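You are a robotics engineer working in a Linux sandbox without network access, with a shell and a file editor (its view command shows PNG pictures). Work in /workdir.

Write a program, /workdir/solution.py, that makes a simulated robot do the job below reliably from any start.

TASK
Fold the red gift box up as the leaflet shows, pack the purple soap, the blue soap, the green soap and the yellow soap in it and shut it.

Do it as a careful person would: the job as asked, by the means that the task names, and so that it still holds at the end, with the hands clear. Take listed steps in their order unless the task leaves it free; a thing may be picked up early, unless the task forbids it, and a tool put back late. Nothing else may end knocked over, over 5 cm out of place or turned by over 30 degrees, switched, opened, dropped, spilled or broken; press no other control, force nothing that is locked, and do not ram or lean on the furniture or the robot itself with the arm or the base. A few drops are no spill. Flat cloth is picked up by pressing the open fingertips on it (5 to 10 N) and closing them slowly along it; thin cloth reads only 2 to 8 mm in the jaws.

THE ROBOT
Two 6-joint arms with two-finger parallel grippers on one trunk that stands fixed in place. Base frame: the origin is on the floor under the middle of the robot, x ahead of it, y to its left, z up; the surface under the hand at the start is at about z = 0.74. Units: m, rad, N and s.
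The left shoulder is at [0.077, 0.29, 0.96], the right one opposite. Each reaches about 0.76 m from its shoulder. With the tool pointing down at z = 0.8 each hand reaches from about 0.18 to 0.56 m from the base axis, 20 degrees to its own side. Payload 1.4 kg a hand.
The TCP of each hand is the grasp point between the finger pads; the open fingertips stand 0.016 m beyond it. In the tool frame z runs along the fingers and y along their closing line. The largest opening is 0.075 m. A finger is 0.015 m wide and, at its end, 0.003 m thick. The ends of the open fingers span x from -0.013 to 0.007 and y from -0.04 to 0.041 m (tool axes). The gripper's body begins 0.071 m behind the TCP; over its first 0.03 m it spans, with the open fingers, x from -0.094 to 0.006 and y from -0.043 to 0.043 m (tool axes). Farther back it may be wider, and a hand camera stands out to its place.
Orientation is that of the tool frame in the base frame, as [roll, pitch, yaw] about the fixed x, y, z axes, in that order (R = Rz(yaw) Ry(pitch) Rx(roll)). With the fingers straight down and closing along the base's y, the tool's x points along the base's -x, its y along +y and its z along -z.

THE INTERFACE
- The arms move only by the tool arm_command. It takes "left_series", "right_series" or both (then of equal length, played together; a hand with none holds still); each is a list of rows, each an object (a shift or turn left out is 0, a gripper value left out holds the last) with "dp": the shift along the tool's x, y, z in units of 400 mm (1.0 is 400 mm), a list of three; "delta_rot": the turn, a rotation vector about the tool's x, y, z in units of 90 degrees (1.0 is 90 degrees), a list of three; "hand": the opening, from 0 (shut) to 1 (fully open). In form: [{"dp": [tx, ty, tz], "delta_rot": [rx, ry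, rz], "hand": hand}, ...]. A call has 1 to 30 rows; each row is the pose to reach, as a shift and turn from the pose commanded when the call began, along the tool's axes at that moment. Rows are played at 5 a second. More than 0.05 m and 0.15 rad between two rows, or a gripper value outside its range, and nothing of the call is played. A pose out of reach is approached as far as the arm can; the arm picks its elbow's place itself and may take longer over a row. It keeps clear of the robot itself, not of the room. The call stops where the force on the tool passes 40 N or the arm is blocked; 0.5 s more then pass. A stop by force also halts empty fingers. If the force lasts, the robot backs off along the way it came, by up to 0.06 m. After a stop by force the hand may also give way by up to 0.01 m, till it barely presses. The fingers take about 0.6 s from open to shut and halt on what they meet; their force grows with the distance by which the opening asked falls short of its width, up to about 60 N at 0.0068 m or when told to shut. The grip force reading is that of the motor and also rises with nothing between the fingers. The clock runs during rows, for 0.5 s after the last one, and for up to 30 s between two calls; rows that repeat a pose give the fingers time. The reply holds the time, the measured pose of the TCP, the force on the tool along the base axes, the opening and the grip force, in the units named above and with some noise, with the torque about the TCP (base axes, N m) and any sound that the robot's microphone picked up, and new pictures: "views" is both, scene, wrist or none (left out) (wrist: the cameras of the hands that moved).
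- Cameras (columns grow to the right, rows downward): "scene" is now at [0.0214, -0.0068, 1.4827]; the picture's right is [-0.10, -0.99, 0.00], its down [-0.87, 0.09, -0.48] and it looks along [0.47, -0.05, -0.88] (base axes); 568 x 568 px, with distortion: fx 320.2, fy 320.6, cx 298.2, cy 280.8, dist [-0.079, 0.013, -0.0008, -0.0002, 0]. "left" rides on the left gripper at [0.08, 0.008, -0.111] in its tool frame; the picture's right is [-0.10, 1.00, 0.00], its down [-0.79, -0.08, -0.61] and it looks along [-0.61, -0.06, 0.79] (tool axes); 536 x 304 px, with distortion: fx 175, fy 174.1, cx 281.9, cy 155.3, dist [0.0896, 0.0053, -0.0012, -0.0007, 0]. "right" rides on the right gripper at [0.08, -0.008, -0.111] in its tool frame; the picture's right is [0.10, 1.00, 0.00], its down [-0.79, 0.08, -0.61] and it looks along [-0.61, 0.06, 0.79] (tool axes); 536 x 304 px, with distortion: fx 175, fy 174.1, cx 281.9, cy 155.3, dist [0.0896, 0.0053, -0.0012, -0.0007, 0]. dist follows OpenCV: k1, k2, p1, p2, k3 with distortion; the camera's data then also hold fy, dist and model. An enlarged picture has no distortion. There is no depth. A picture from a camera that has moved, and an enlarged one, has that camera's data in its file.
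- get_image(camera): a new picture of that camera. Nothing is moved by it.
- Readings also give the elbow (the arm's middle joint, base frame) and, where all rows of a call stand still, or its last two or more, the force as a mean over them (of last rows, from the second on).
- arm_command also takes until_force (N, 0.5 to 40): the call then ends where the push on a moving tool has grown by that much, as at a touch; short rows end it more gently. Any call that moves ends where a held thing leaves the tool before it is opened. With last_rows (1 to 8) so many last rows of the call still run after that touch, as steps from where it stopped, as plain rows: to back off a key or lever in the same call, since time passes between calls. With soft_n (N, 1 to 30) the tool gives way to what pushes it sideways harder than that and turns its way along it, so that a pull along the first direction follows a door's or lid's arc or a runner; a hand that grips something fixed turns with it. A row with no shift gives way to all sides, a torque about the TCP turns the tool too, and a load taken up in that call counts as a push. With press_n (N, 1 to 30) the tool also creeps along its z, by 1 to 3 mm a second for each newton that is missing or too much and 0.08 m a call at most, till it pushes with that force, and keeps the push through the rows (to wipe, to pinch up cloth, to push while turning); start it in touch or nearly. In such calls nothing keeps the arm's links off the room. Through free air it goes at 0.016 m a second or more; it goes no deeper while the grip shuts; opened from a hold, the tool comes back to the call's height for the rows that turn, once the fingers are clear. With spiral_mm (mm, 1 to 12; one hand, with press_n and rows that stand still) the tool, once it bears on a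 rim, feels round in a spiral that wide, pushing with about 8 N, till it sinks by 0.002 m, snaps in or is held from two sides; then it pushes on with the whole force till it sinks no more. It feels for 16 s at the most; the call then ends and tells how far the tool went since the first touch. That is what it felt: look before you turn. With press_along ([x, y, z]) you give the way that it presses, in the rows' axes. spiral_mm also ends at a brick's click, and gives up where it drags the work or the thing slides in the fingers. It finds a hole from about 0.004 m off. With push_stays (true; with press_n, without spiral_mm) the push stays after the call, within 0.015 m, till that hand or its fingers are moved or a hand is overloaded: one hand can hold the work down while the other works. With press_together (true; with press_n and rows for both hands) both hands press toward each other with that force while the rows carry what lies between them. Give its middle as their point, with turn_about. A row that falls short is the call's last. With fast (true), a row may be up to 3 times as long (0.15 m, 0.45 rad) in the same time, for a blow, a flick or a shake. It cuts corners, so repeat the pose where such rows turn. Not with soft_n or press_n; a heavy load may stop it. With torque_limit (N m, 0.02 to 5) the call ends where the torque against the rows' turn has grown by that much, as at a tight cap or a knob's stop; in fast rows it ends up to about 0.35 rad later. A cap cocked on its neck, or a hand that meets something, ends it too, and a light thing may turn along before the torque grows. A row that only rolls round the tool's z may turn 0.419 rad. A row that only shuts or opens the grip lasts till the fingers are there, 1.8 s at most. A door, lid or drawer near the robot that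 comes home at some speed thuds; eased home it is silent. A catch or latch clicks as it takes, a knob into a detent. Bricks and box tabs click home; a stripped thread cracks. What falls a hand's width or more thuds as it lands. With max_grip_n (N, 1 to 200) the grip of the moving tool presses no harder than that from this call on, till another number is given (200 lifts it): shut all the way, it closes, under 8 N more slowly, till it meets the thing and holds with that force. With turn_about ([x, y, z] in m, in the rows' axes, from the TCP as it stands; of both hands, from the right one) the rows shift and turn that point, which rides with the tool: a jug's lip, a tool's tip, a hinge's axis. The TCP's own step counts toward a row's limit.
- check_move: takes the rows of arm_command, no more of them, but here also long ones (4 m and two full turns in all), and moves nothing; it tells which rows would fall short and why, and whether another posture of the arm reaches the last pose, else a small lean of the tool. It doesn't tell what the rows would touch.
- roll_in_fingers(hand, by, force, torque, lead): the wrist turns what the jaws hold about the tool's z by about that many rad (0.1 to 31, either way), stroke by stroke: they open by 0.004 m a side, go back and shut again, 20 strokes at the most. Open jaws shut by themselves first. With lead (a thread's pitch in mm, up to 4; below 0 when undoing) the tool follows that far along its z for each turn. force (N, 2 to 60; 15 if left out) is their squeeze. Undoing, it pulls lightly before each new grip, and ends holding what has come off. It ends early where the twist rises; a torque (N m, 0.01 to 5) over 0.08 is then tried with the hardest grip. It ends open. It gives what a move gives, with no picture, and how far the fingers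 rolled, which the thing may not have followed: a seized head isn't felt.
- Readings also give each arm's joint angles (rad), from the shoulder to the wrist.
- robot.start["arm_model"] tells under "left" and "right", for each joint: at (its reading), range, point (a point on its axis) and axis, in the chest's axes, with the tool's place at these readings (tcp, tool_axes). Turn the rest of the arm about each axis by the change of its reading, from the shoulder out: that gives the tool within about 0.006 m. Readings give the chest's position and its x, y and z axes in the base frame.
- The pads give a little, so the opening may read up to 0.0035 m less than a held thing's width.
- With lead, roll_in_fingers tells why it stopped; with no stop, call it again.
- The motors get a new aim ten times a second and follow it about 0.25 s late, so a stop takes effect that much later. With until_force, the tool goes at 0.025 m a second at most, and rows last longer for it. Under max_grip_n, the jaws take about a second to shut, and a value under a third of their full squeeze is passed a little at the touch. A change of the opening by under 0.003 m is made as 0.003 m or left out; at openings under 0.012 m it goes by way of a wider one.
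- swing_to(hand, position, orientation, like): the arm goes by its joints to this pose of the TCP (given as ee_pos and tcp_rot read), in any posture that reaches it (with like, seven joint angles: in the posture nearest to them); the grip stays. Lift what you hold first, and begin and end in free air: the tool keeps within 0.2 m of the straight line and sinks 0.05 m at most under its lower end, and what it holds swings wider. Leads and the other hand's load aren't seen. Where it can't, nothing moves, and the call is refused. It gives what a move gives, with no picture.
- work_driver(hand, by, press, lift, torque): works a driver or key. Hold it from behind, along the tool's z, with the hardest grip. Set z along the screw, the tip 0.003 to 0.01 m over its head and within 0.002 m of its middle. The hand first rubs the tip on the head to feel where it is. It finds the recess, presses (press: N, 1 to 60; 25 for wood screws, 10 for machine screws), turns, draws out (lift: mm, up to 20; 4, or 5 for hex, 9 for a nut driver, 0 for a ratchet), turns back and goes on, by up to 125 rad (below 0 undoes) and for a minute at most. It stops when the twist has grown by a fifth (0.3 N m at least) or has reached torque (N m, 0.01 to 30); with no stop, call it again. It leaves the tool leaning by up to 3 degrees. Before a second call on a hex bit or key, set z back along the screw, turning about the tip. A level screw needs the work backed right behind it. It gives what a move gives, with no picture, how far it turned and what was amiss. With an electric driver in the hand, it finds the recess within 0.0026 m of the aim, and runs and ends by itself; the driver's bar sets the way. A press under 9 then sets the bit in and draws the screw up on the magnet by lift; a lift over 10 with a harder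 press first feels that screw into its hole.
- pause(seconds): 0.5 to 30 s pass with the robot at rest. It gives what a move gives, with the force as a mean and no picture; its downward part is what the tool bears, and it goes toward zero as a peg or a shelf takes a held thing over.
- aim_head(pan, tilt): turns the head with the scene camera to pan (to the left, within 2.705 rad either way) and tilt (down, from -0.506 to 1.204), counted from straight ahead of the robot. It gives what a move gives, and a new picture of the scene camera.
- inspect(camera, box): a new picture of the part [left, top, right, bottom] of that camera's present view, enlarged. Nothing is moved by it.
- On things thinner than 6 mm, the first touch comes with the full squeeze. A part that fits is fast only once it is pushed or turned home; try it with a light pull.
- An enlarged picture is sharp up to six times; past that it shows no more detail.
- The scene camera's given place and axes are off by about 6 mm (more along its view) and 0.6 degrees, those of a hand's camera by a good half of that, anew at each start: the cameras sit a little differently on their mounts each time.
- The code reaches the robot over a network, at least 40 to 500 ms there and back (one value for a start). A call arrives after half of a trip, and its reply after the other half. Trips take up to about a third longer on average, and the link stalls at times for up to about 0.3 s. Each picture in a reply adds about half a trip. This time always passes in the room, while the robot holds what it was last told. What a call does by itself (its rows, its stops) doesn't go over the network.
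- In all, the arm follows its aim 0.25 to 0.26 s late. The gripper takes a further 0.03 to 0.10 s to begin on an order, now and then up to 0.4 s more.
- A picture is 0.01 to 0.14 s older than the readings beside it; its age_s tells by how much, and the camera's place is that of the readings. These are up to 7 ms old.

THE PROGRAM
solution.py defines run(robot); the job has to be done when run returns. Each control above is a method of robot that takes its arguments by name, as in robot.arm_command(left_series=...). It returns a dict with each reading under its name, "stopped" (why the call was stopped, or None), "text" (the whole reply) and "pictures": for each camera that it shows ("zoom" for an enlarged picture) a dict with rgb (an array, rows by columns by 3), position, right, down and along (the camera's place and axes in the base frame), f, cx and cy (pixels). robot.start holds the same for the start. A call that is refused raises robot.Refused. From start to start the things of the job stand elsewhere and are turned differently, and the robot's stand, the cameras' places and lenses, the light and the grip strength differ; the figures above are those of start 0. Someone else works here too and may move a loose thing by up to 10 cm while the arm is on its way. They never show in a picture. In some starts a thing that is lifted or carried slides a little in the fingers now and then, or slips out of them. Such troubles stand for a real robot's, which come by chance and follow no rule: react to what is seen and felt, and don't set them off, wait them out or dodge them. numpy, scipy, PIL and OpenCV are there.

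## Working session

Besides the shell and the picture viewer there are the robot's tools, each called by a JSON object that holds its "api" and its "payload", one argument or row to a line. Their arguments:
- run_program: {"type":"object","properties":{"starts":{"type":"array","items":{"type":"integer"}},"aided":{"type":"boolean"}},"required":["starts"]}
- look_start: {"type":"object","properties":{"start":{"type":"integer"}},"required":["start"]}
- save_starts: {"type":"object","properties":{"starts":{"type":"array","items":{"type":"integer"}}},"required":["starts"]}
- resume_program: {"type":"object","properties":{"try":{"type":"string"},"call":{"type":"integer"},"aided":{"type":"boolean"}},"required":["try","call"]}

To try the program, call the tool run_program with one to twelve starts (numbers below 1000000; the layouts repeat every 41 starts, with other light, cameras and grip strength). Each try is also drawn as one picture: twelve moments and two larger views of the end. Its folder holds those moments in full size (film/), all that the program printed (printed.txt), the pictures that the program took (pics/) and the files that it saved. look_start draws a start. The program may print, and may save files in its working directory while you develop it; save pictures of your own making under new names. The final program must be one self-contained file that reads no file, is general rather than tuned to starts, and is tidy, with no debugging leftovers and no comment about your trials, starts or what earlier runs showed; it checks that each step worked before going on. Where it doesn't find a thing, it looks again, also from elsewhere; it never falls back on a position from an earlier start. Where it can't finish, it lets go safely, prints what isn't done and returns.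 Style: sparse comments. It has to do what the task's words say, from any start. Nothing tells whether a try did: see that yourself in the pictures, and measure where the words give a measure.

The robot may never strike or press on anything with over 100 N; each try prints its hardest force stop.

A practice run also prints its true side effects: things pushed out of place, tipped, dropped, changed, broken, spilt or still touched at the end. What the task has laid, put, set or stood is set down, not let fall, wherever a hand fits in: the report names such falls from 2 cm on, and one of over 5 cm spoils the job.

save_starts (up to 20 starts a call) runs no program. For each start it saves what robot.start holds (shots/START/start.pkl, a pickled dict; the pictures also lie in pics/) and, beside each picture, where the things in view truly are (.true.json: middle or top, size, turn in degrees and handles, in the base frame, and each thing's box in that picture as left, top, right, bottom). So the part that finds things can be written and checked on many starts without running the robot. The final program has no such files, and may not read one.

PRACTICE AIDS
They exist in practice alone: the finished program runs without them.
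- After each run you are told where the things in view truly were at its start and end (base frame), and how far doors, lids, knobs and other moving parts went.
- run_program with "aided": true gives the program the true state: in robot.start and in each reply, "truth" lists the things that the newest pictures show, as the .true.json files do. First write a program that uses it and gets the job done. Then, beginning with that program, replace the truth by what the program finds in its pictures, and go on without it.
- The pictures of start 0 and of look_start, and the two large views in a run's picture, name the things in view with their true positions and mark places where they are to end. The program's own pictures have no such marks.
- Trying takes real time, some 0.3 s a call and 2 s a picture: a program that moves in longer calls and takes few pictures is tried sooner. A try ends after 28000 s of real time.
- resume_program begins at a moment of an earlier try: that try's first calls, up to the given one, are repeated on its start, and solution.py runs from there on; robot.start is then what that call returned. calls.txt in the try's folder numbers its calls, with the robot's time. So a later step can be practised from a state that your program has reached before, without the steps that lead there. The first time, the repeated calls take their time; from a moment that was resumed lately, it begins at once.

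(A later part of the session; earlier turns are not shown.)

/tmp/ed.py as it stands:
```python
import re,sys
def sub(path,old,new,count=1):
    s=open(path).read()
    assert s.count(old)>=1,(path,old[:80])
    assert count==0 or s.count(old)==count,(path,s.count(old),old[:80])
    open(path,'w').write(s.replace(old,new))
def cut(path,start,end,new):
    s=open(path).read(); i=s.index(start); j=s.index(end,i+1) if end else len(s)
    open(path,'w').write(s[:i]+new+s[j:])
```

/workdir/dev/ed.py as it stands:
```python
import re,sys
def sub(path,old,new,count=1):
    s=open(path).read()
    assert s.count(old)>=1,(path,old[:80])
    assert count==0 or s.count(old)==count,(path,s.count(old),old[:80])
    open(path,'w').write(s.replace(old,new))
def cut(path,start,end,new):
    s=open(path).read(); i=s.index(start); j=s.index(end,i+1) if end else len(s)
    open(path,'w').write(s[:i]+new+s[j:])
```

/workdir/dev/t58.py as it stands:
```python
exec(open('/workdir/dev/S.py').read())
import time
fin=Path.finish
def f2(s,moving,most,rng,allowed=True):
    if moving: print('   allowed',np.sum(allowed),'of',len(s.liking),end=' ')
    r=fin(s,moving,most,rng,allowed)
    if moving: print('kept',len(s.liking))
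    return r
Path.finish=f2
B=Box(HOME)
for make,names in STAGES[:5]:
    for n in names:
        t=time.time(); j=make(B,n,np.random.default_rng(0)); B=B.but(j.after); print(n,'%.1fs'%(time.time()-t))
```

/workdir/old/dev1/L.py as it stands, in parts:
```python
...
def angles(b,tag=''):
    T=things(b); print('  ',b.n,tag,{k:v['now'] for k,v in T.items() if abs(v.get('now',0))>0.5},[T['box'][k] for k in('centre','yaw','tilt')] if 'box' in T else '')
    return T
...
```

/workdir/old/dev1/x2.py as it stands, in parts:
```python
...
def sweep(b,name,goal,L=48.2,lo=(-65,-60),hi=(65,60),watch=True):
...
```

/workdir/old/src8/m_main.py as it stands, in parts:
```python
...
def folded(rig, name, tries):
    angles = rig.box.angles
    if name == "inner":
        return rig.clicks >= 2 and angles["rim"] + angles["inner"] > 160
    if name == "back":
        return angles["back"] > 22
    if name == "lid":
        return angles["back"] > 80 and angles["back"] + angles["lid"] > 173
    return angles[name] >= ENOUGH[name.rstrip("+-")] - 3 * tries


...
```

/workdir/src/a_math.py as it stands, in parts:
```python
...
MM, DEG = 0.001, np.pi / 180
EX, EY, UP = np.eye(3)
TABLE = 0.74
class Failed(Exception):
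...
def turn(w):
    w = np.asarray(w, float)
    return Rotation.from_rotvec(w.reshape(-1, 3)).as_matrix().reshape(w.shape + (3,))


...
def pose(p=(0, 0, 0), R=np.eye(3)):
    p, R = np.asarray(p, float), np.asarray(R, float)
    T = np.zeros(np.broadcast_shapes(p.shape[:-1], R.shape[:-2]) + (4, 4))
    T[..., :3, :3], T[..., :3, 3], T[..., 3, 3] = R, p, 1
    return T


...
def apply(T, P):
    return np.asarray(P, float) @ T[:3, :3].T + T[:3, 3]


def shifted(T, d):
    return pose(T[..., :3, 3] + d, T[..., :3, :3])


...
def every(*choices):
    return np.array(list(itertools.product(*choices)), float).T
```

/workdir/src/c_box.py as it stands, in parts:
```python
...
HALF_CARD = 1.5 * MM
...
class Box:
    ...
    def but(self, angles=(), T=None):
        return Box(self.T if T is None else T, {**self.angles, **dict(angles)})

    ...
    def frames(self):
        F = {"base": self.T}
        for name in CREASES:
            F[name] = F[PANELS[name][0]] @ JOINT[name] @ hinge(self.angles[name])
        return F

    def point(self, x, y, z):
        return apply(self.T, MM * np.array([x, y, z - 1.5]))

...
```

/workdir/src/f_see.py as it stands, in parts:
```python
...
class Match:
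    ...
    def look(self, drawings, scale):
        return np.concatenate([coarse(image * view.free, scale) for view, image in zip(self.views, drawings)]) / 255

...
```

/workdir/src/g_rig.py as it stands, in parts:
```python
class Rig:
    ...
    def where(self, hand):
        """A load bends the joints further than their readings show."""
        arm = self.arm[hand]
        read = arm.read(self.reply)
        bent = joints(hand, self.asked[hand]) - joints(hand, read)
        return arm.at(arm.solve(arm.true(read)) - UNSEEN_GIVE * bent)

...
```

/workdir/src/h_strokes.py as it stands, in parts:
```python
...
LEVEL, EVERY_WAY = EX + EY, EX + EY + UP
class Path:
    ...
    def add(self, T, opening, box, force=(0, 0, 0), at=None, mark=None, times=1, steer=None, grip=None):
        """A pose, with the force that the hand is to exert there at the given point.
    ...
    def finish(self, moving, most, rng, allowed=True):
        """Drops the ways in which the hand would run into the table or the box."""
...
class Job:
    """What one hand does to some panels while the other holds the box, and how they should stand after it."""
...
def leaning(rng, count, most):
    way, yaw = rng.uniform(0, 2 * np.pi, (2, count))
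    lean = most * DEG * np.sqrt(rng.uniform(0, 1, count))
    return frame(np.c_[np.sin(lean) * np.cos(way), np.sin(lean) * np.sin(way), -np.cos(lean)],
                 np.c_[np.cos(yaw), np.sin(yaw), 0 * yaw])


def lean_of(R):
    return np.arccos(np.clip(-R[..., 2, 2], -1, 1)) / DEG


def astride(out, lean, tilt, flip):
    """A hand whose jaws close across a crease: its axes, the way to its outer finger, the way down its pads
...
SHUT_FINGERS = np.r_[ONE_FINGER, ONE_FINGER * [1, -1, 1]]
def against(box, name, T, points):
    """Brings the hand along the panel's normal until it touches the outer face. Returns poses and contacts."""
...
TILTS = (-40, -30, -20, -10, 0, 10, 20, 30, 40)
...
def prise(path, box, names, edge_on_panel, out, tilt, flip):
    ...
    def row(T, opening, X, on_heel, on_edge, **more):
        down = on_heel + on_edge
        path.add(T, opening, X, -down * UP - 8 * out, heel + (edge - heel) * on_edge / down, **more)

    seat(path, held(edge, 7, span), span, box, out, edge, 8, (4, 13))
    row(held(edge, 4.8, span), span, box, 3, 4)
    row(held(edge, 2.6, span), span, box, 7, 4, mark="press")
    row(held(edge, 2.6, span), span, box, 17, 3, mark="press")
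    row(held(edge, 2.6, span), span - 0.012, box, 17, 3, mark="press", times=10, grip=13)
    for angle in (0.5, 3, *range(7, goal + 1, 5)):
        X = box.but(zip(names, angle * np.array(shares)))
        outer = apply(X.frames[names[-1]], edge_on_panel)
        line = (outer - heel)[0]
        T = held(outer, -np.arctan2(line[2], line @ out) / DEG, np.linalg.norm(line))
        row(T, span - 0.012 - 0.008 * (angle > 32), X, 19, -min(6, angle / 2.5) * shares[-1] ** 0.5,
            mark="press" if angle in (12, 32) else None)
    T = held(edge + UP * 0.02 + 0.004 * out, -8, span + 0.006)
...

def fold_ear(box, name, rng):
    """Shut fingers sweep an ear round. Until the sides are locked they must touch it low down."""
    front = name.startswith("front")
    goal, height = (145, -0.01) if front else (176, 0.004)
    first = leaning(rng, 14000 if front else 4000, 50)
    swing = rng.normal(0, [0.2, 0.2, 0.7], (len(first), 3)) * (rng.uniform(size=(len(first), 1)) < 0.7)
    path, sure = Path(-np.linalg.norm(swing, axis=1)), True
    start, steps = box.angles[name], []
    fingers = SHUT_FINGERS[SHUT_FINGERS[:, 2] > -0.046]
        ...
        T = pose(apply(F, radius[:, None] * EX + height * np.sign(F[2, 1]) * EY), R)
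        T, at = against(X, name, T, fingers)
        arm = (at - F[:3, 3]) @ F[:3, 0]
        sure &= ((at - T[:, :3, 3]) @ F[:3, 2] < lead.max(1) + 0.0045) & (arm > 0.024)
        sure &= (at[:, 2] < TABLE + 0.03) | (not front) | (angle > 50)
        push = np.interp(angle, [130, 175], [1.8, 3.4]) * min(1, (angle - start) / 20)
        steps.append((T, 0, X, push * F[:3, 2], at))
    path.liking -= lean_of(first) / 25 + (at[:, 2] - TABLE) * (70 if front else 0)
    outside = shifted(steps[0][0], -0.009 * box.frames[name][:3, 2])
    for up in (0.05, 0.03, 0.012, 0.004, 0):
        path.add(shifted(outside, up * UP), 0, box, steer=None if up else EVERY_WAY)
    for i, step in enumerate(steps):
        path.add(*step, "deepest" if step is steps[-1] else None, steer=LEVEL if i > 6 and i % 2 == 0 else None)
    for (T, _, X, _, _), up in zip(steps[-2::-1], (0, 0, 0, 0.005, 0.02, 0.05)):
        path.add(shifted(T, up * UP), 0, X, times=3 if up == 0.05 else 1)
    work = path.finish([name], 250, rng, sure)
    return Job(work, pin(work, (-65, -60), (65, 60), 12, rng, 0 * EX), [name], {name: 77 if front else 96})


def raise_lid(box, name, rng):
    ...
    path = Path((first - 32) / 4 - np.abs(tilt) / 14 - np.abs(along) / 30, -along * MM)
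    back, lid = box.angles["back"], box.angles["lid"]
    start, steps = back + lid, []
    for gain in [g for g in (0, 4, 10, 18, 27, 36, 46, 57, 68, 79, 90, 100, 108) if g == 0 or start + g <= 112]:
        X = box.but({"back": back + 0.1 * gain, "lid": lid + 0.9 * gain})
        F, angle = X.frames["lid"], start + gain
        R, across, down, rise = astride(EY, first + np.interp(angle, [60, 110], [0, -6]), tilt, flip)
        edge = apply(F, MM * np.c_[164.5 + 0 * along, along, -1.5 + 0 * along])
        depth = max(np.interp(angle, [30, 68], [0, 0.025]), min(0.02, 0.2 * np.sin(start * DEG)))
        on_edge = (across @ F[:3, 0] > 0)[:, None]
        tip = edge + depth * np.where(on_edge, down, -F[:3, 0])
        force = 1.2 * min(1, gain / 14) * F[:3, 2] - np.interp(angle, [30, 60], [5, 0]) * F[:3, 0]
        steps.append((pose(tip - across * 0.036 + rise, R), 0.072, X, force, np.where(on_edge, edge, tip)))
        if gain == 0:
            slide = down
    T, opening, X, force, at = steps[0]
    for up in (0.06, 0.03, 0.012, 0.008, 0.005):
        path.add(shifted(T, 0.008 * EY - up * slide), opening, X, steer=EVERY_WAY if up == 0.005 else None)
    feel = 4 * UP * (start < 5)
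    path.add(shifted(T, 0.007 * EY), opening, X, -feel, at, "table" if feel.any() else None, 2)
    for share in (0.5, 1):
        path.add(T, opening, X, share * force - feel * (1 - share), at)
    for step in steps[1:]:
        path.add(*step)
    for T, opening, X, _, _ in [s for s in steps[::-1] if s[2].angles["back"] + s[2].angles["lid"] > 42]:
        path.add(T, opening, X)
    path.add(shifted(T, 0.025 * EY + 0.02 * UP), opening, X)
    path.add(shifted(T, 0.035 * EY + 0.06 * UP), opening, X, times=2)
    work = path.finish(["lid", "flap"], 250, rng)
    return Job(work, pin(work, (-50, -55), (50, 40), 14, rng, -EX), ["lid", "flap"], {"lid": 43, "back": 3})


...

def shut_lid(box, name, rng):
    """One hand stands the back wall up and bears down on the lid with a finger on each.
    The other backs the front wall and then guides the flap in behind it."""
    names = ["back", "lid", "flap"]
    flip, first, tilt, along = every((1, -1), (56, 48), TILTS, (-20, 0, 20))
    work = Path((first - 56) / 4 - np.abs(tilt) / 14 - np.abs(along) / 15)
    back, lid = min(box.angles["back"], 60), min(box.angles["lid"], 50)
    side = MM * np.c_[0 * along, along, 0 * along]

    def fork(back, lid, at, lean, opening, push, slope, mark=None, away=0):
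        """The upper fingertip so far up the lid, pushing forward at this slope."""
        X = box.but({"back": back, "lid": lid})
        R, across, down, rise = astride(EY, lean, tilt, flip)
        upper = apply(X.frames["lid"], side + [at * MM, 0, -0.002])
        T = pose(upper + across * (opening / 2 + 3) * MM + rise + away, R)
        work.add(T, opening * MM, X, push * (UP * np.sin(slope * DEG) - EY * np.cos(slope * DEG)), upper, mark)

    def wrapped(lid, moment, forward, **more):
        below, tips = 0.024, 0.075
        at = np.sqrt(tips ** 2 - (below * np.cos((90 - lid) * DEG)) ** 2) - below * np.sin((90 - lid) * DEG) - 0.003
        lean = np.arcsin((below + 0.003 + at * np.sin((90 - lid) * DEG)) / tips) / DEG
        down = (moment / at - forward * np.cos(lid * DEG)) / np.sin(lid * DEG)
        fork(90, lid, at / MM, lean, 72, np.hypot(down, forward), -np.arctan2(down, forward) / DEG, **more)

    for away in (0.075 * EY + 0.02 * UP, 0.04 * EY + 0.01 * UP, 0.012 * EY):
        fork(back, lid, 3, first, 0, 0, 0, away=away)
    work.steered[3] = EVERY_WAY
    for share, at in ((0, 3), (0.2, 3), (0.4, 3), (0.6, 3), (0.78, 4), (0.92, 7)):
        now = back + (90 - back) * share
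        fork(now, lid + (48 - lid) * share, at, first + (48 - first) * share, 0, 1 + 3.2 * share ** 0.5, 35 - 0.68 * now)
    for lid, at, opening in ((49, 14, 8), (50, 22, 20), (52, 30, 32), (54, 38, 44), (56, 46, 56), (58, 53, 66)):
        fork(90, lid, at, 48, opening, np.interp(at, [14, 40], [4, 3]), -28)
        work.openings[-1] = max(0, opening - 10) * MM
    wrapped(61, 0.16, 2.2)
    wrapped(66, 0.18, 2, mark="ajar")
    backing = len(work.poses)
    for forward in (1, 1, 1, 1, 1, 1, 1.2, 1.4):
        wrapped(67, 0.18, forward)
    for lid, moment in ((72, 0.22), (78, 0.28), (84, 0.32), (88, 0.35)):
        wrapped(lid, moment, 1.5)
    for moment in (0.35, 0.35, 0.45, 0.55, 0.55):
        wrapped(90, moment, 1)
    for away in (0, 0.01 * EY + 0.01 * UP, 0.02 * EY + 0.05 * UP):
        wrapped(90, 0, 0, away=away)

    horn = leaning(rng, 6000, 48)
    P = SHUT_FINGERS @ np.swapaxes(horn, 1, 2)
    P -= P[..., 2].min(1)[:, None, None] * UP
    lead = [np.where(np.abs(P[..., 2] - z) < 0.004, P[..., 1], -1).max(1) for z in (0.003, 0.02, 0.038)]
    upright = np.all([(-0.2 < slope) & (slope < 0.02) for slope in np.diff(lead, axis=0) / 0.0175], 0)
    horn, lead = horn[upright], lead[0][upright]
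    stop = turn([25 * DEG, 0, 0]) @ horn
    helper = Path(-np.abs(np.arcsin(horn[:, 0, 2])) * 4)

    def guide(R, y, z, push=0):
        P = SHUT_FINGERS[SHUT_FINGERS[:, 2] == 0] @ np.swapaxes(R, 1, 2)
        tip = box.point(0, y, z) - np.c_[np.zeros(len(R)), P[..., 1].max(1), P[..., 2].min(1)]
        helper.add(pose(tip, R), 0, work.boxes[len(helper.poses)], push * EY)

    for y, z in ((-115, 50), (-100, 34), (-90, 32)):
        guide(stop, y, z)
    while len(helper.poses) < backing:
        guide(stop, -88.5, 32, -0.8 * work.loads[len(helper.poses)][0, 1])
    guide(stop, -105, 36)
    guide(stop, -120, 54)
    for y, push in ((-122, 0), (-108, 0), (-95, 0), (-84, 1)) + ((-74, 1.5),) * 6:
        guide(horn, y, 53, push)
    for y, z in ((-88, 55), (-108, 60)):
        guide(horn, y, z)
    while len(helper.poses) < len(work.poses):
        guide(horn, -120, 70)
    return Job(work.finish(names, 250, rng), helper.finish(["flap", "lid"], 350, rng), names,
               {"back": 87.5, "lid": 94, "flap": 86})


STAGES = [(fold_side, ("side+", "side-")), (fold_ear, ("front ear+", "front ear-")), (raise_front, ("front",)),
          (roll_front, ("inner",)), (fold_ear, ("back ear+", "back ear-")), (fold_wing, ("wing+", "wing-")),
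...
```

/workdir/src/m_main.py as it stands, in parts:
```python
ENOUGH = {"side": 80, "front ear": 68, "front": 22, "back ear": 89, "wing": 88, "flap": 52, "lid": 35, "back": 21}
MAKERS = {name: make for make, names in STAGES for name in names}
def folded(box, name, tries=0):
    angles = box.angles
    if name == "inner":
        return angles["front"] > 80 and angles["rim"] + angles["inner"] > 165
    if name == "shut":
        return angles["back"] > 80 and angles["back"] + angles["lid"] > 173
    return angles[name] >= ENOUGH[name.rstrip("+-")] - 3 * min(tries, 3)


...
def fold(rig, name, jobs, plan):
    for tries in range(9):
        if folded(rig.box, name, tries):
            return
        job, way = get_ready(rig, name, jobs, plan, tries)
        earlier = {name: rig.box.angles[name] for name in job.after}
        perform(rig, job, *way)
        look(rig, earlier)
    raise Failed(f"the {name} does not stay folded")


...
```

```bash
cd /workdir; python - <<'EOF'
import sys; sys.path.insert(0,'dev')
from ed import *
H='src/h_strokes.py'; M='src/m_main.py'
cut(H,'def fold_ear(box, name, rng):','    outside = shifted(steps[0][0]','''def sweep(box, name, middle, swing):
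    """The steps of shut fingers round an ear, and for which ways of holding them the touch is sure.
    Until the sides are locked, it has to be low down."""
    front = name.startswith("front")
    goal, height = (145, -0.01) if front else (176, 0.004)
    start, steps, sure = box.angles[name], [], True
    fingers = SHUT_FINGERS[SHUT_FINGERS[:, 2] > -0.046]
    for share in np.linspace(0, 1, 15):
        angle = start + (goal - start) * share
        X = box.but({name: angle})
        F, R = X.frames[name], turn(swing * (share - 0.5)) @ middle
        # The part of the fingers that leads, well under the ear's top, is set well within its end.
        P = fingers @ np.swapaxes(R, 1, 2)
        lead = np.where(P[..., 2] < 0.014 - height, P @ F[:3, 2], -1)
        weight = np.exp((lead - lead.max(1, keepdims=True)) / 0.003)
        radius = 0.039 - (weight * (P @ F[:3, 0])).sum(1) / weight.sum(1)
        T, at = against(X, name, pose(apply(F, radius[:, None] * EX + height * np.sign(F[2, 1]) * EY), R), fingers)
        sure &= ((at - T[:, :3, 3]) @ F[:3, 2] < lead.max(1) + 0.0045) & ((at - F[:3, 3]) @ F[:3, 0] > 0.024)
        sure &= (at[:, 2] < TABLE + 0.03) | (not front) | (angle > 50)
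        push = np.interp(angle, [130, 175], [1.8, 3.4]) * min(1, (angle - start) / 20)
        steps.append((T, 0, X, push * F[:3, 2], at))
    return steps, sure


def fold_ear(box, name, rng):
    front, ways = name.startswith("front"), []
    for batch in range(14 if front else 3):
        middle = leaning(rng, 2500, 50)
        swing = rng.normal(0, [0.2, 0.2, 0.7], (len(middle), 3)) * (rng.uniform(size=(len(middle), 1)) < 0.7)
        sure = sweep(box, name, middle, swing)[1]
        ways.append((middle[sure], swing[sure]))
    middle, swing = map(np.concatenate, zip(*ways))
    steps = sweep(box, name, middle, swing)[0]
    path = Path(-np.linalg.norm(swing, axis=1) - lean_of(middle) / 25 - (steps[-1][4][:, 2] - TABLE) * 70 * front)
''')
sub(H,'work = path.finish([name], 250, rng, sure)','work = path.finish([name], 250, rng)')
# prise
sub(H,'-down * UP - 8 * out, heel','-down * UP - 9 * out, heel')
sub(H,'times=10, grip=13)','times=10, grip=18)')
# lid
cut(H,'''        depth = max(np.interp(angle, [30, 68]''','''    for step in steps[1:]:
        path.add(*step)
    for T, opening, X, _, _ in [s for s in steps[::-1] if s[2].angles["back"] + s[2].angles["lid"] > 42]''','''        depth = max(np.interp(angle, [30, 68], [-0.006, 0.025]), min(0.02, 0.2 * np.sin(start * DEG) - 0.006))
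        on_edge = (across @ F[:3, 0] > 0)[:, None]
        tip = edge + depth * np.where(on_edge, down, -F[:3, 0])
        force = 1.2 * min(1, gain / 14) * F[:3, 2] - np.interp(angle, [30, 60], [5, 0]) * F[:3, 0]
        steps.append((pose(tip - across * 0.036 + rise, R), 0.072, X, force, np.where(on_edge, edge, tip)))
        if gain == 0:
            slide = down
    T, opening, X, force, at = steps[0]
    for up in (0.055, 0.03, 0.012, 0.004, 0):
        path.add(shifted(T, 0.01 * EY - up * slide), opening, X, steer=None if up else EVERY_WAY)
    for share in (0.2, 0.6, 1):
        path.add(T, opening, X, share * force, at)
''')
cut(H,'def shut_lid(box, name, rng):','STAGES = [','''def shut_lid(box, name, rng):
    """One hand stands the back wall up by its top edge and slides on up the lid, bearing it down.
    The other backs the front wall and then pushes the flap in behind it."""
    names = ["back", "lid", "flap"]
    flip, first, last, tilt, along = every((1, -1), (56, 48), (12, 26, 40), TILTS, (-20, 0, 20))
    work = Path((first - 56) / 4 - np.abs(last - 26) / 14 - np.abs(tilt) / 14 - np.abs(along) / 15)
    back, lid = min(box.angles["back"], 60), min(box.angles["lid"], 50)
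    side = MM * np.c_[0 * along, along, 0 * along]

    def bear(back, lid, at, push, pull=0.0, away=0, flap=box.angles["flap"], **more):
        """The fingertips so far up the lid, pushing against it and pulling along it."""
        X = box.but({"back": back, "lid": lid, "flap": flap})
        F, lean = X.frames["lid"], first + (last - first) * np.clip((at - 15) / 75, 0, 1)
        R = astride(EY, lean, tilt, flip)[0]
        touch = apply(F, side + [at * MM, 0, -HALF_CARD])
        ends = SHUT_FINGERS[SHUT_FINGERS[:, 2] == 0] @ np.swapaxes(R, 1, 2)
        T = pose(touch - (ends @ F[:3, 2]).max(1)[:, None] * F[:3, 2] + away, R)
        work.add(T, 0, X, push * F[:3, 2] + pull * F[:3, 0], touch, **more)

    clear = np.interp(back + lid, [35, 43, 60], [0.14, 0.1, 0.07])
    for away in (clear * EY + 0.015 * UP, 0.04 * EY + 0.005 * UP, 0.012 * EY):
        bear(back, lid, 3, 0, away=away)
    work.steered[3] = EVERY_WAY
    for share, at in ((0, 3), (0.2, 3), (0.4, 3), (0.6, 3), (0.78, 4), (0.92, 6), (1, 9)):
        bear(back + (90 - back) * share, lid + 4 * share, at, 1 + 3.2 * share ** 0.5, share)
    # A crease that has been bent before gives sooner.
    soft = np.clip((lid - 15) / 28, 0, 1)
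    for at, early, late in ((15, 0.4, 0.08), (22, 0.55, 0.13), (30, 0.7, 0.2), (40, 0.82, 0.28), (52, 0.92, 0.4),
                            (66, 0.97, 0.6), (82, 1, 0.8), (100, 1, 1)):
        push = min(4.5, (150 - 50 * soft) / at + 0.5)
        bear(90, lid + (69 - lid) * (late + (early - late) * soft), at, push, 0.6 * push)
    bear(90, 69, 100, 1.3, 1, mark="deepest", steer=EVERY_WAY)
    backing = len(work.poses)
    for push, flap in ((1.3, 60), (1.3, 60), (1.3, 60), (1.3, 60), (1.3, 60), (1.8, 80), (2.6, 100), (3, 110), (3, 110)):
        bear(90, 69, 100, push, push / 2, flap=flap)
    for lid, push in ((73, 5), (77, 6), (81, 6), (84, 6), (84, 5), (84, 4), (84, 4), (88, 5), (91, 7), (91, 9), (91, 9)):
        bear(90, lid, 100, push, 0.3 * push, flap=186 - lid)
    for away in (0, 0.01 * UP, 0.02 * EY + 0.05 * UP):
        bear(90, 90, 100, 0, away=away, flap=90)

    horn = leaning(rng, 8000, 48)
    P = SHUT_FINGERS @ np.swapaxes(horn, 1, 2)
    P -= P[..., 2].min(1)[:, None, None] * UP
    lead = [np.where(np.abs(P[..., 2] - z) < 0.004, P[..., 1], -1).max(1) for z in (0.003, 0.02, 0.038)]
    horn = horn[np.all([(-0.25 < slope) & (slope < 0) for slope in np.diff(lead, axis=0) / 0.0175], 0)]
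    stop = turn([25 * DEG, 0, 0]) @ horn
    helper = Path(-np.abs(np.arcsin(horn[:, 0, 2])) * 4)

    def guide(R, y, z, push=0.0, above=0):
        P = SHUT_FINGERS[SHUT_FINGERS[:, 2] == 0] @ np.swapaxes(R, 1, 2)
        tip = box.point(0, y, z) - np.c_[np.zeros(len(R)), P[..., 1].max(1), P[..., 2].min(1)]
        helper.add(pose(tip, R), 0, work.boxes[len(helper.poses)], push * EY, tip + above * MM * UP)

    for y, z in ((-115, 50), (-100, 34), (-90, 32)):
        guide(stop, y, z)
    while len(helper.poses) < backing:
        guide(stop, -88.5, 32, max(0, -0.7 * work.loads[len(helper.poses)][0, 1] - 0.5))
    guide(stop, -105, 36)
    guide(stop, -120, 58)
    for y, push in ((-122, 0), (-108, 0), (-95, 0), (-84, 1.5), (-72, 3.5), (-64, 5), (-64, 5)):
        guide(horn, y, 57, push, 15)
    for y, push in ((-67, 5), (-70, 5), (-73, 5), (-75, 3), (-85, 0), (-105, 0)):
        guide(horn, y, 57, push, 5)
    while len(helper.poses) < len(work.poses):
        guide(horn, -120, 70)
    return Job(work.finish(names, 250, rng), helper.finish(["flap", "lid"], 350, rng), names,
               {"back": 87.5, "lid": 94, "flap": 86})


''')
sub(M,'''    if name == "shut":
        return angles["back"] > 80''','''    if name == "lid":
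        return angles["back"] + angles["lid"] >= 37 - 2 * min(tries, 3)
    if name == "shut":
        return angles["back"] > 80''')
sub(M,' "lid": 35,','')
sub(M,'''    for tries in range(9):
        if folded(rig.box, name, tries):
            return
        job''','''    tries = 0
    while not folded(rig.box, name, tries):
        if tries == 9:
            raise Failed(f"the {name} does not stay folded")
        job''')
sub(M,'''        look(rig, earlier)
    raise Failed(f"the {name} does not stay folded")
''','''        look(rig, earlier)
        tries += 1
''')
EOF
export OMP_NUM_THREADS=1; sed -i 's/STAGES\[:5\]/STAGES/' dev/t58.py; python dev/t58.py | grep -v "^$" | tr '\n' ' '; cat src/l_soap.py
```

```text
   allowed 1 of 162 kept 144 side+ 0.2s    allowed 1 of 162 kept 144 side- 0.1s    allowed 1 of 849 kept 199 front ear+ 3.9s    allowed 1 of 939 kept 161 front ear- 3.9s    allowed 1 of 162 kept 36 front 0.1s    allowed 1 of 270 kept 192 inner 0.2s    allowed 1 of 434 kept 250 back ear+ 0.9s    allowed 1 of 456 kept 250 back ear- 1.0s    allowed 1 of 162 kept 135 wing+ 0.2s    allowed 1 of 162 kept 135 wing- 0.1s    allowed 1 of 162 kept 108 flap 0.1s    allowed 1 of 108 kept 96 lid 0.1s    allowed 1 of 180 kept 120 back 0.1s    allowed 1 of 324 kept 250    allowed 1 of 517 kept 350 shut 0.1s SPOTS = [(x, y) for y in (39, -26) for x in (-40, 40)]
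OPEN_FOR_SOAP, SHUT_ON_SOAP, OFF_SOAP = 0.07, 0.03, 0.053


def soap_grips(alongs=(-0.026, -0.02, -0.011, 0, 0.011, 0.02, 0.026)):
    """Poses of a hand in a soap's axes; the jaws close across its width."""
    flip, tilt, along = every((0, 180), range(-56, 57, 7), alongs)
    R = turn(flip[:, None] * DEG * UP) @ turn(tilt[:, None] * DEG * EY) @ np.diag([-1.0, 1, -1])
    height = -0.005 + 0.007 * np.abs(np.sin(tilt * DEG))
    return pose(np.c_[along, 0 * along, height], R), -np.abs(tilt) / 14 - np.abs(along) * 100


def stances(T, rolls, pitches=(0,)):
    """A soap at T, also tipped a little with one edge still down."""
    roll, pitch = every(rolls, pitches) * DEG
    R = turn(roll[:, None] * EX) @ turn(pitch[:, None] * EY)
    return T @ pose(UP * (np.abs(R[:, 2]) @ SOAP / 2 - SOAP[2] / 2)[:, None], R), -(np.abs(roll) + np.abs(pitch)) * 12


def soap_points(T):
    return apply(T, every((-0.5, -0.17, 0.17, 0.5), (-0.5, 0, 0.5), (-0.5,)).T * SOAP)


def lowest_way(rig, name, hand, postures, grip):
    """The hand's poses by way of these postures, each as low as is clear; or None."""
    arm = rig.arm[hand]
    counts = np.abs(np.diff(postures, axis=0)).max(1) / 0.1 + np.linalg.norm(np.diff(arm.at(postures)[:, :3, 3], axis=0), axis=1) / 0.025
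    poses = arm.at(np.concatenate([np.linspace(a, b, int(n) + 3) for a, b, n in zip(postures, postures[1:], counts)]))
    under = np.array([soap_points(T) for T in poses @ inv(grip)])
    drop = UP * (TABLE - under[..., 2].min(1))[:, None]
    poses, under = shifted(poses, drop), under + drop[:, None]
    if rig.room.depth(under.mean(1)).min() < 0.03:
        return None
    blocks = rig.box.blocks() + rig.room.soap_blocks([name]) + rig.room.fixtures
    heights = np.full(len(poses), np.inf)
    for height in (0.015, 0.036, 0.066, 0.085):
        todo = np.flatnonzero(np.isinf(heights))
        todo = todo[distances(under[todo] + height * UP, blocks).min(1) > 0.012 + 0.013 * (height < 0.03)] if len(todo) else todo
        if len(todo):
            heights[todo[rig.merit(hand, shifted(poses[todo], height * UP), SOAP[1], without=[name]) > 1]] = height
    if np.isinf(heights).any():
        return None
    heights = np.max([np.pad(heights, 2, "edge")[i:i + len(heights)] for i in range(5)], 0)
    return shifted(poses, heights[:, None] * UP)


def low_way(rig, name, hand, first, last, grip):
    """A way from above the soap to above its goal: straight, or round what stands between."""
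    a, b = rig.arm[hand].solve(np.array([first, last]))
    middle, aside = rig.arm[hand].at((a + b) / 2), np.cross(UP, unit(gap(first, last)[:3] + 1e-6))
    for detour in (None, 0.06, -0.06, 0.12, -0.12, 0.19, -0.19):
        via = [] if detour is None else [rig.arm[hand].solve(shifted(middle, detour * aside))]
        way = lowest_way(rig, name, hand, np.array([a, *via, b]), grip)
        if way is not None:
            return way
    return None


def any_way(rig, name, hand, first, last, grip):
    """A way over the table that may rise higher."""
    arm, room, other = rig.arm[hand], rig.room, rig.body(OTHER[hand])
    blocks = [TOP] + rig.box.blocks() + room.soap_blocks([name]) + room.fixtures

    def spare(q):
        P = np.array([soap_points(T) for T in arm.at(q) @ inv(grip)])
        return np.minimum.reduce([room.clearance(spheres(hand, q, SOAP[1]), rig.box, [other], [name]),
                                  distances(P, blocks).min(1) - 0.012, room.depth(P.mean(1)) - 0.02])

    ends = arm.solve(shifted(np.array([first, last]), 0.04 * UP))
    way = spare(ends).min() > 0 and leeway(arm.asked(ends)).min() > 0 and find_way(*ends, spare, 0.005, rig.rng)
    return np.array([arm.at(ends[0])] + poses_along(arm, way, 0.03)) if way else None


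def plan_carry(rig, name, start, goals, likings):
    """The best way to take a soap to one of these poses: the hand, its poses on the way and the goal."""
    grips, liking = soap_grips()
    starts, start_liking = stances(start, (0, -11, 11))
    options = []
    for hand in SIDE:
        merit = rig.merit(hand, starts[:, None] @ grips, OPEN_FOR_SOAP, without=[name], touching=True)
        value = np.where(merit > 0, np.minimum(merit, 8) + start_liking[:, None] + liking, -99)
        mine = []
        for g in np.argsort(-value.max(0))[:max(24, 6000 // len(goals))]:
            s = np.argmax(value[:, g])
            if value[s, g] < -90:
                break
            merit = rig.merit(hand, goals @ grips[g], OFF_SOAP, without=[name], touching=True)
            total = np.where(merit > 0, np.minimum(merit, 8) + likings + value[s, g], -99)
            mine += [(total[k], hand, g, s, k) for k in np.argsort(-total)[:2] if total[k] > -90]
        options += sorted(mine, reverse=True)[:14]
    options.sort(reverse=True)
    for find, (_, hand, g, s, k) in [(low_way, option) for option in options] + [(any_way, option) for option in options[:4]]:
        first, last = starts[s] @ grips[g], goals[k] @ grips[g]
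        way = find(rig, name, hand, first, last, grips[g])
        if way is not None:
            return hand, first, way, last, goals[k]
    return None


def carry(rig, name, hand, first, way, last, goal):
    def holding():
        return SOAP[1] - 0.007 < rig.width(hand) < SOAP[1] + 0.008

    rig.travel(hand, shifted(first, 0.05 * UP), OPEN_FOR_SOAP)
    offset = soap_offset(rig, name, hand)
    if offset is not None:
        first = offset @ first
        down = between(shifted(first, 0.05 * UP), first, 0.015) + [first] + [(first, SHUT_ON_SOAP)] * 4
        across = between(first, way[0], 0.015) + list(way[1:])
        lower = between(way[-1], shifted(last, 0.001 * UP), 0.012) + [last]
        if all(rig.play({hand: rows}) and holding() for rows in (down, across, lower)):
            rig.play({hand: [(last, OFF_SOAP)] * 4 + between(last, shifted(last, 0.07 * UP), 0.02)})
            rig.room.soaps[name] = level(goal, TABLE + 2 * HALF_CARD * in_tray(rig.box, goal))
        else:
            if holding():
                rig.move(hand, shifted(rig.where(hand), -0.08 * UP), step=0.008, until_force=12)
            rig.back_off(hand)
    rig.stand_aside(hand)
    see_soaps(rig)


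def packed(box, T):
    """Whether a soap lies flat in the tray and leaves room for the wings and the flap."""
    P = apply(inv(box.T), soap_points(T)) / MM
    return np.abs(P[:, 0]).max() < 82 and P[:, 1].min() > -64 and P[:, 1].max() < 83 and P[:, 2].max() < 8


def packing_hand(box):
    """The hand on the side away from the lid."""
    return min(SIDE, key=lambda hand: SIDE[hand] * box.T[1, 1])


def table_spots(rig, name, passed, hand):
    """Poses on the table near a hand that are clear of the other soaps and of these points."""
    room, shoulder = rig.room, np.array([0.06, 0.3 * SIDE[hand], TABLE])
    middle = apply(inv(room.edge), shoulder)[1]
    depth, along, yaw = every(np.arange(0.042, 0.42, 0.02), middle + np.arange(-0.6, 0.6, 0.02), (0, 25, -25, 90))
    P = apply(room.edge, np.c_[depth, along, 0 * depth + SOAP[2] / 2])
    x, y, _ = (P - shoulder).T
    near = (np.hypot(x, y) < np.where(yaw < 90, 0.675, 0.5)) & (P[:, 0] > 0.26) & (distances(P, room.fixtures) > 0.08)
    spots = pose(P, turn((np.arctan2(y, x) + yaw * DEG)[:, None] * UP))[near & (room.depth(P) > 0.04)]
    P = np.array([soap_points(T) for T in spots])
    clear = cKDTree(passed[:, :2]).query(P[..., :2], distance_upper_bound=0.1)[0].min(1) > 0.02
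    return spots[clear & (distances(P, room.soap_blocks([name])).min(1) > 0.027)]


def ease(rig, hand, spots, box, grips=None):
    """How well a hand could take a soap from each of these poses, were the other soaps gone."""
    grips, liking = grips or soap_grips((-0.011, 0.011))
    merit = rig.merit(hand, spots[:, None] @ grips, OPEN_FOR_SOAP, box, True, HUES, True)
    return np.where(merit > 0, np.minimum(merit, 8) + liking + 5, 0).max(1)


def set_down_at(rig, name, spots, liking):
    order = np.argsort(-liking - rig.rng.uniform(0, 1, len(liking)))
    for some in (order[:100], rig.rng.permutation(order[100:])[:150]):
        goals = np.concatenate([spots[some], spots[some] @ pose(R=turn(np.pi * UP))])
        plan = len(some) and plan_carry(rig, name, rig.room.soaps[name], goals, np.tile(liking[some], 2))
        if plan:
            carry(rig, name, *plan)
            return True
    return False


def hooks(T, way, rng):
    """Poses in which the shut fingers lie over the soap's edge, so that they can draw it this way."""
    back = -way @ T[:3, :3]
    axis = np.argmax(np.abs(back[:2]) / SOAP[:2] ** 0.5)
    edge = np.clip(back * SOAP[axis] / 2 / abs(back[axis]), 0.009 - SOAP / 2, SOAP / 2 - 0.009)
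    edge[axis] = np.sign(back[axis]) * SOAP[axis] / 2
    out = np.sign(back[axis]) * np.eye(3)[axis]
    R = leaning(rng, 6000, 68)
    R = R[(lean_of(R) > 40) & (R[:, :, 2] @ out > 0.4)]
    P = SHUT_FINGERS @ np.swapaxes(R, 1, 2)
    rows = np.arange(len(R))
    lowest = P[rows, np.argmin(P[..., 2], 1)]
    behind = (lowest @ out)[:, None] - P @ out - 0.009
    k = np.argmin(np.where(behind > 0, P[..., 2], 1), 1)
    good = (behind[rows, k] < 0.004) & (P[rows, k, 2] - lowest[:, 2] > 0.0028)
    return T @ pose(edge + UP * SOAP[2] / 2 - P[rows, k], R)[good]


def draw_nearer(rig, name):
    """Draws a soap that no hand can take hold of toward one of them."""
    T, room = rig.room.soaps[name], rig.room
    blocks = rig.box.blocks() + room.soap_blocks([name]) + room.fixtures
    options = []
    for hand, angle in itertools.product(SIDE, range(-45, 46, 15)):
        shoulder = unit([0.06 - T[0, 3], 0.3 * SIDE[hand] - T[1, 3], 0])
        way = turn(angle * DEG * UP) @ shoulder
        lengths = np.arange(0.01, 0.085, 0.01)
        P = soap_points(T) + UP * 0.003 + lengths[:, None, None] * way
        free = (distances(P, blocks).min(1) > np.minimum(lengths / 2, 0.012)) & (room.depth(P).min(1) > 0.015)
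        shift = 0.01 * np.cumprod(free).sum() * way
        if shift @ shoulder > 0.018:
            poses = hooks(T, way, rig.rng)
            merit = np.minimum(*(rig.merit(hand, shifted(poses, d), 0, without=[name]) for d in (0 * shift, shift)))
            value = np.where(merit > 0, np.minimum(merit, 6) - lean_of(poses) / 5, -99)
            gain = shift @ shoulder * 100 + 3 * (hand == packing_hand(rig.box))
            options += [(value[k] + gain, hand, poses[k], shift) for k in np.argsort(-value)[:1] if value[k] > -90]
    if not options:
        return False
    _, hand, start, shift = max(options, key=lambda option: option[0])
    press(rig, hand, start, 3, shift, 1.1)
    rig.stand_aside(hand)
    room.soaps[name] = shifted(T, shift)
    see_soaps(rig)
    return True


def park(rig, name, passed, box):
    """Takes a soap to a spot clear of these points, from which it can be fetched when the box stands so."""
    spots = table_spots(rig, name, passed, packing_hand(box))
    value = ease(rig, packing_hand(box), spots, box)
    spots, value = spots[value > 4], value[value > 4]
    blocked = (np.linalg.norm(spots[:, None, :2, 3] - spots[:, :2, 3], axis=-1) < 0.08).sum(1)
    return set_down_at(rig, name, spots, value - 7 * blocked / max(len(spots), 1))


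def fetch(rig, name, passed):
    """Brings a soap that is hard to reach better within reach of the packing hand."""
    hand = packing_hand(rig.box)
    now = ease(rig, hand, rig.room.soaps[name][None], rig.box)[0]
    if now > 9.5:
        return False
    spots = table_spots(rig, name, passed, hand)
    value = ease(rig, hand, spots, rig.box)
    return set_down_at(rig, name, spots[value > now + 2], value[value > now + 2]) or (now < 7 and draw_nearer(rig, name))


def clear_the_table(rig, now, later, box):
    """Moves the soaps out of the way of what comes now, and if it can be, of all that comes later too."""
    def in_the_way(points):
        tree = cKDTree(points[:, :2])
        return [name for name in names if tree.query(soap_points(rig.room.soaps[name])[:, :2])[0].min() < 0.011]

    for _ in range(14):
        names = [name for name, T in rig.room.soaps.items() if not (folded(rig.box, "back") and in_tray(rig.box, T))]
        names.sort(key=lambda name: rig.room.soaps[name][0, 3])
        far = [name for name in names if ease(rig, packing_hand(box), rig.room.soaps[name][None], box)[0] < 3]
        if not (any(any(park(rig, name, later, box) for name in group) or any(fetch(rig, name, now) for name in group)
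                    for group in (far, in_the_way(later))) or any(park(rig, name, now, rig.box) for name in in_the_way(now))):
            return


def free_spots(rig, name):
    """Poses in the tray that are clear of the other soaps, with how much they are liked."""
    box, goals, likings = rig.box, [np.zeros((0, 4, 4))], [[]]
    for (x, y), flip in itertools.product(SPOTS, (0, np.pi)):
        T = pose(box.point(x, y, 3) + UP * SOAP[2] / 2, box.T[:3, :3] @ turn(flip * UP))
        if distances(soap_points(T) + 0.005 * UP, rig.room.soap_blocks([name])).min() > 0.002:
            poses, liking = stances(T, (0, -12, 12), (0, -9, 9, -18, 18))
            goals.append(poses)
            likings.append(liking)
    return np.concatenate(goals), np.concatenate(likings)


def pack_one(rig, name):
    goals, likings = free_spots(rig, name)
    plan = len(goals) and plan_carry(rig, name, rig.room.soaps[name], goals, likings)
    if plan:
        carry(rig, name, *plan)
    return bool(plan)


def footprint(box):
    rim = rim_of(box)
    return np.r_[rim[rim[:, 2] < TABLE + 0.06], apply(box.T, every(*[np.arange(-0.1, 0.11, 0.02)] * 2, (0,)).T)]


def hand_on(rig, name):
    """Takes a soap to a spot from which fewer moves bring it into the tray."""
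    grips, liking = soap_grips((-0.011, 0.011))
    spots = np.concatenate([rig.rng.permutation(table_spots(rig, name, footprint(rig.box), hand))[:400] for hand in SIDE])
    spots = spots[np.linalg.norm(spots[:, :2, 3] - rig.room.soaps[name][:2, 3], axis=1) > 0.03]
    starts, ends = (np.array([rig.merit(hand, poses[:, None] @ grips, opening, None, True, [name], True) for hand in SIDE])
                    for poses, opening in ((spots, OPEN_FOR_SOAP), (free_spots(rig, name)[0], OFF_SOAP)))
    for moves in (1, 2):
        ends = ends.max(1, keepdims=True, initial=0)
        value = np.where((starts > 3) & (ends > 0.5), np.minimum(starts, 8) + np.minimum(ends, 5) + liking, 0).max((0, 2))
        if set_down_at(rig, name, spots[value > 2], value[value > 2]):
            return True
        ends = starts[:, value > 2]
    return False


def make_room(rig, names):
    """Moves the box to where one of these soaps can be put in, or else anywhere away from them."""
    room, (grips, _) = rig.room, soap_grips()
    places, cost = places_around(room, rig.box, True)
    inside, corners = inv(rig.box.place) @ free_spots(rig, names[0])[0][::4], rim_of(rig.box.but(T=HOME))
    options = []
    for k in np.argsort(cost + rig.rng.uniform(0, 1.5, len(cost))):
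        box = rig.box.but(T=places[k] @ HOME)
        if (cost[k] > 0.7 and box_fits(room, corners, places[k]) > 10
                and way_for_box(room, rig.box, places[k], room.soap_blocks(rig.inside()))[1] > 0.003):
            merit = [np.minimum(*(rig.merit(hand, poses[:, None] @ grips, OPEN_FOR_SOAP, box, True, HUES, True).max(0, initial=0)
                                  for poses in (np.array([room.soaps[name] for name in names]), places[k] @ inside)))
                     for hand in SIDE]
            options.append((min(np.max(merit), 5) - cost[k] / 2, k))
        if len(options) > 60:
            break
    if options:
        move_box(rig, places[max(options)[1]])


def pack(rig):
    idle, least = 0, len(HUES)
    while idle < 16:
        see_box(rig)
        names = [name for name, T in rig.room.soaps.items() if not packed(rig.box, T)]
        if not names:
            return
        names.sort(key=lambda name: np.linalg.norm(rig.room.soaps[name][:2, 3] - rig.box.T[:2, 3]))
        if not any(pack_one(rig, name) for name in names):
            if idle % 5 == 4 or not any(way(rig, name) for way in (hand_on, draw_nearer) for name in names):
                make_room(rig, names)
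                idle += 4 - idle % 5
        idle = 0 if sum(not packed(rig.box, T) for T in rig.room.soaps.values()) < min(len(names), least) else idle + 1
        least = min(len(names), least)
    raise Failed("the soaps are not all in the box")
```

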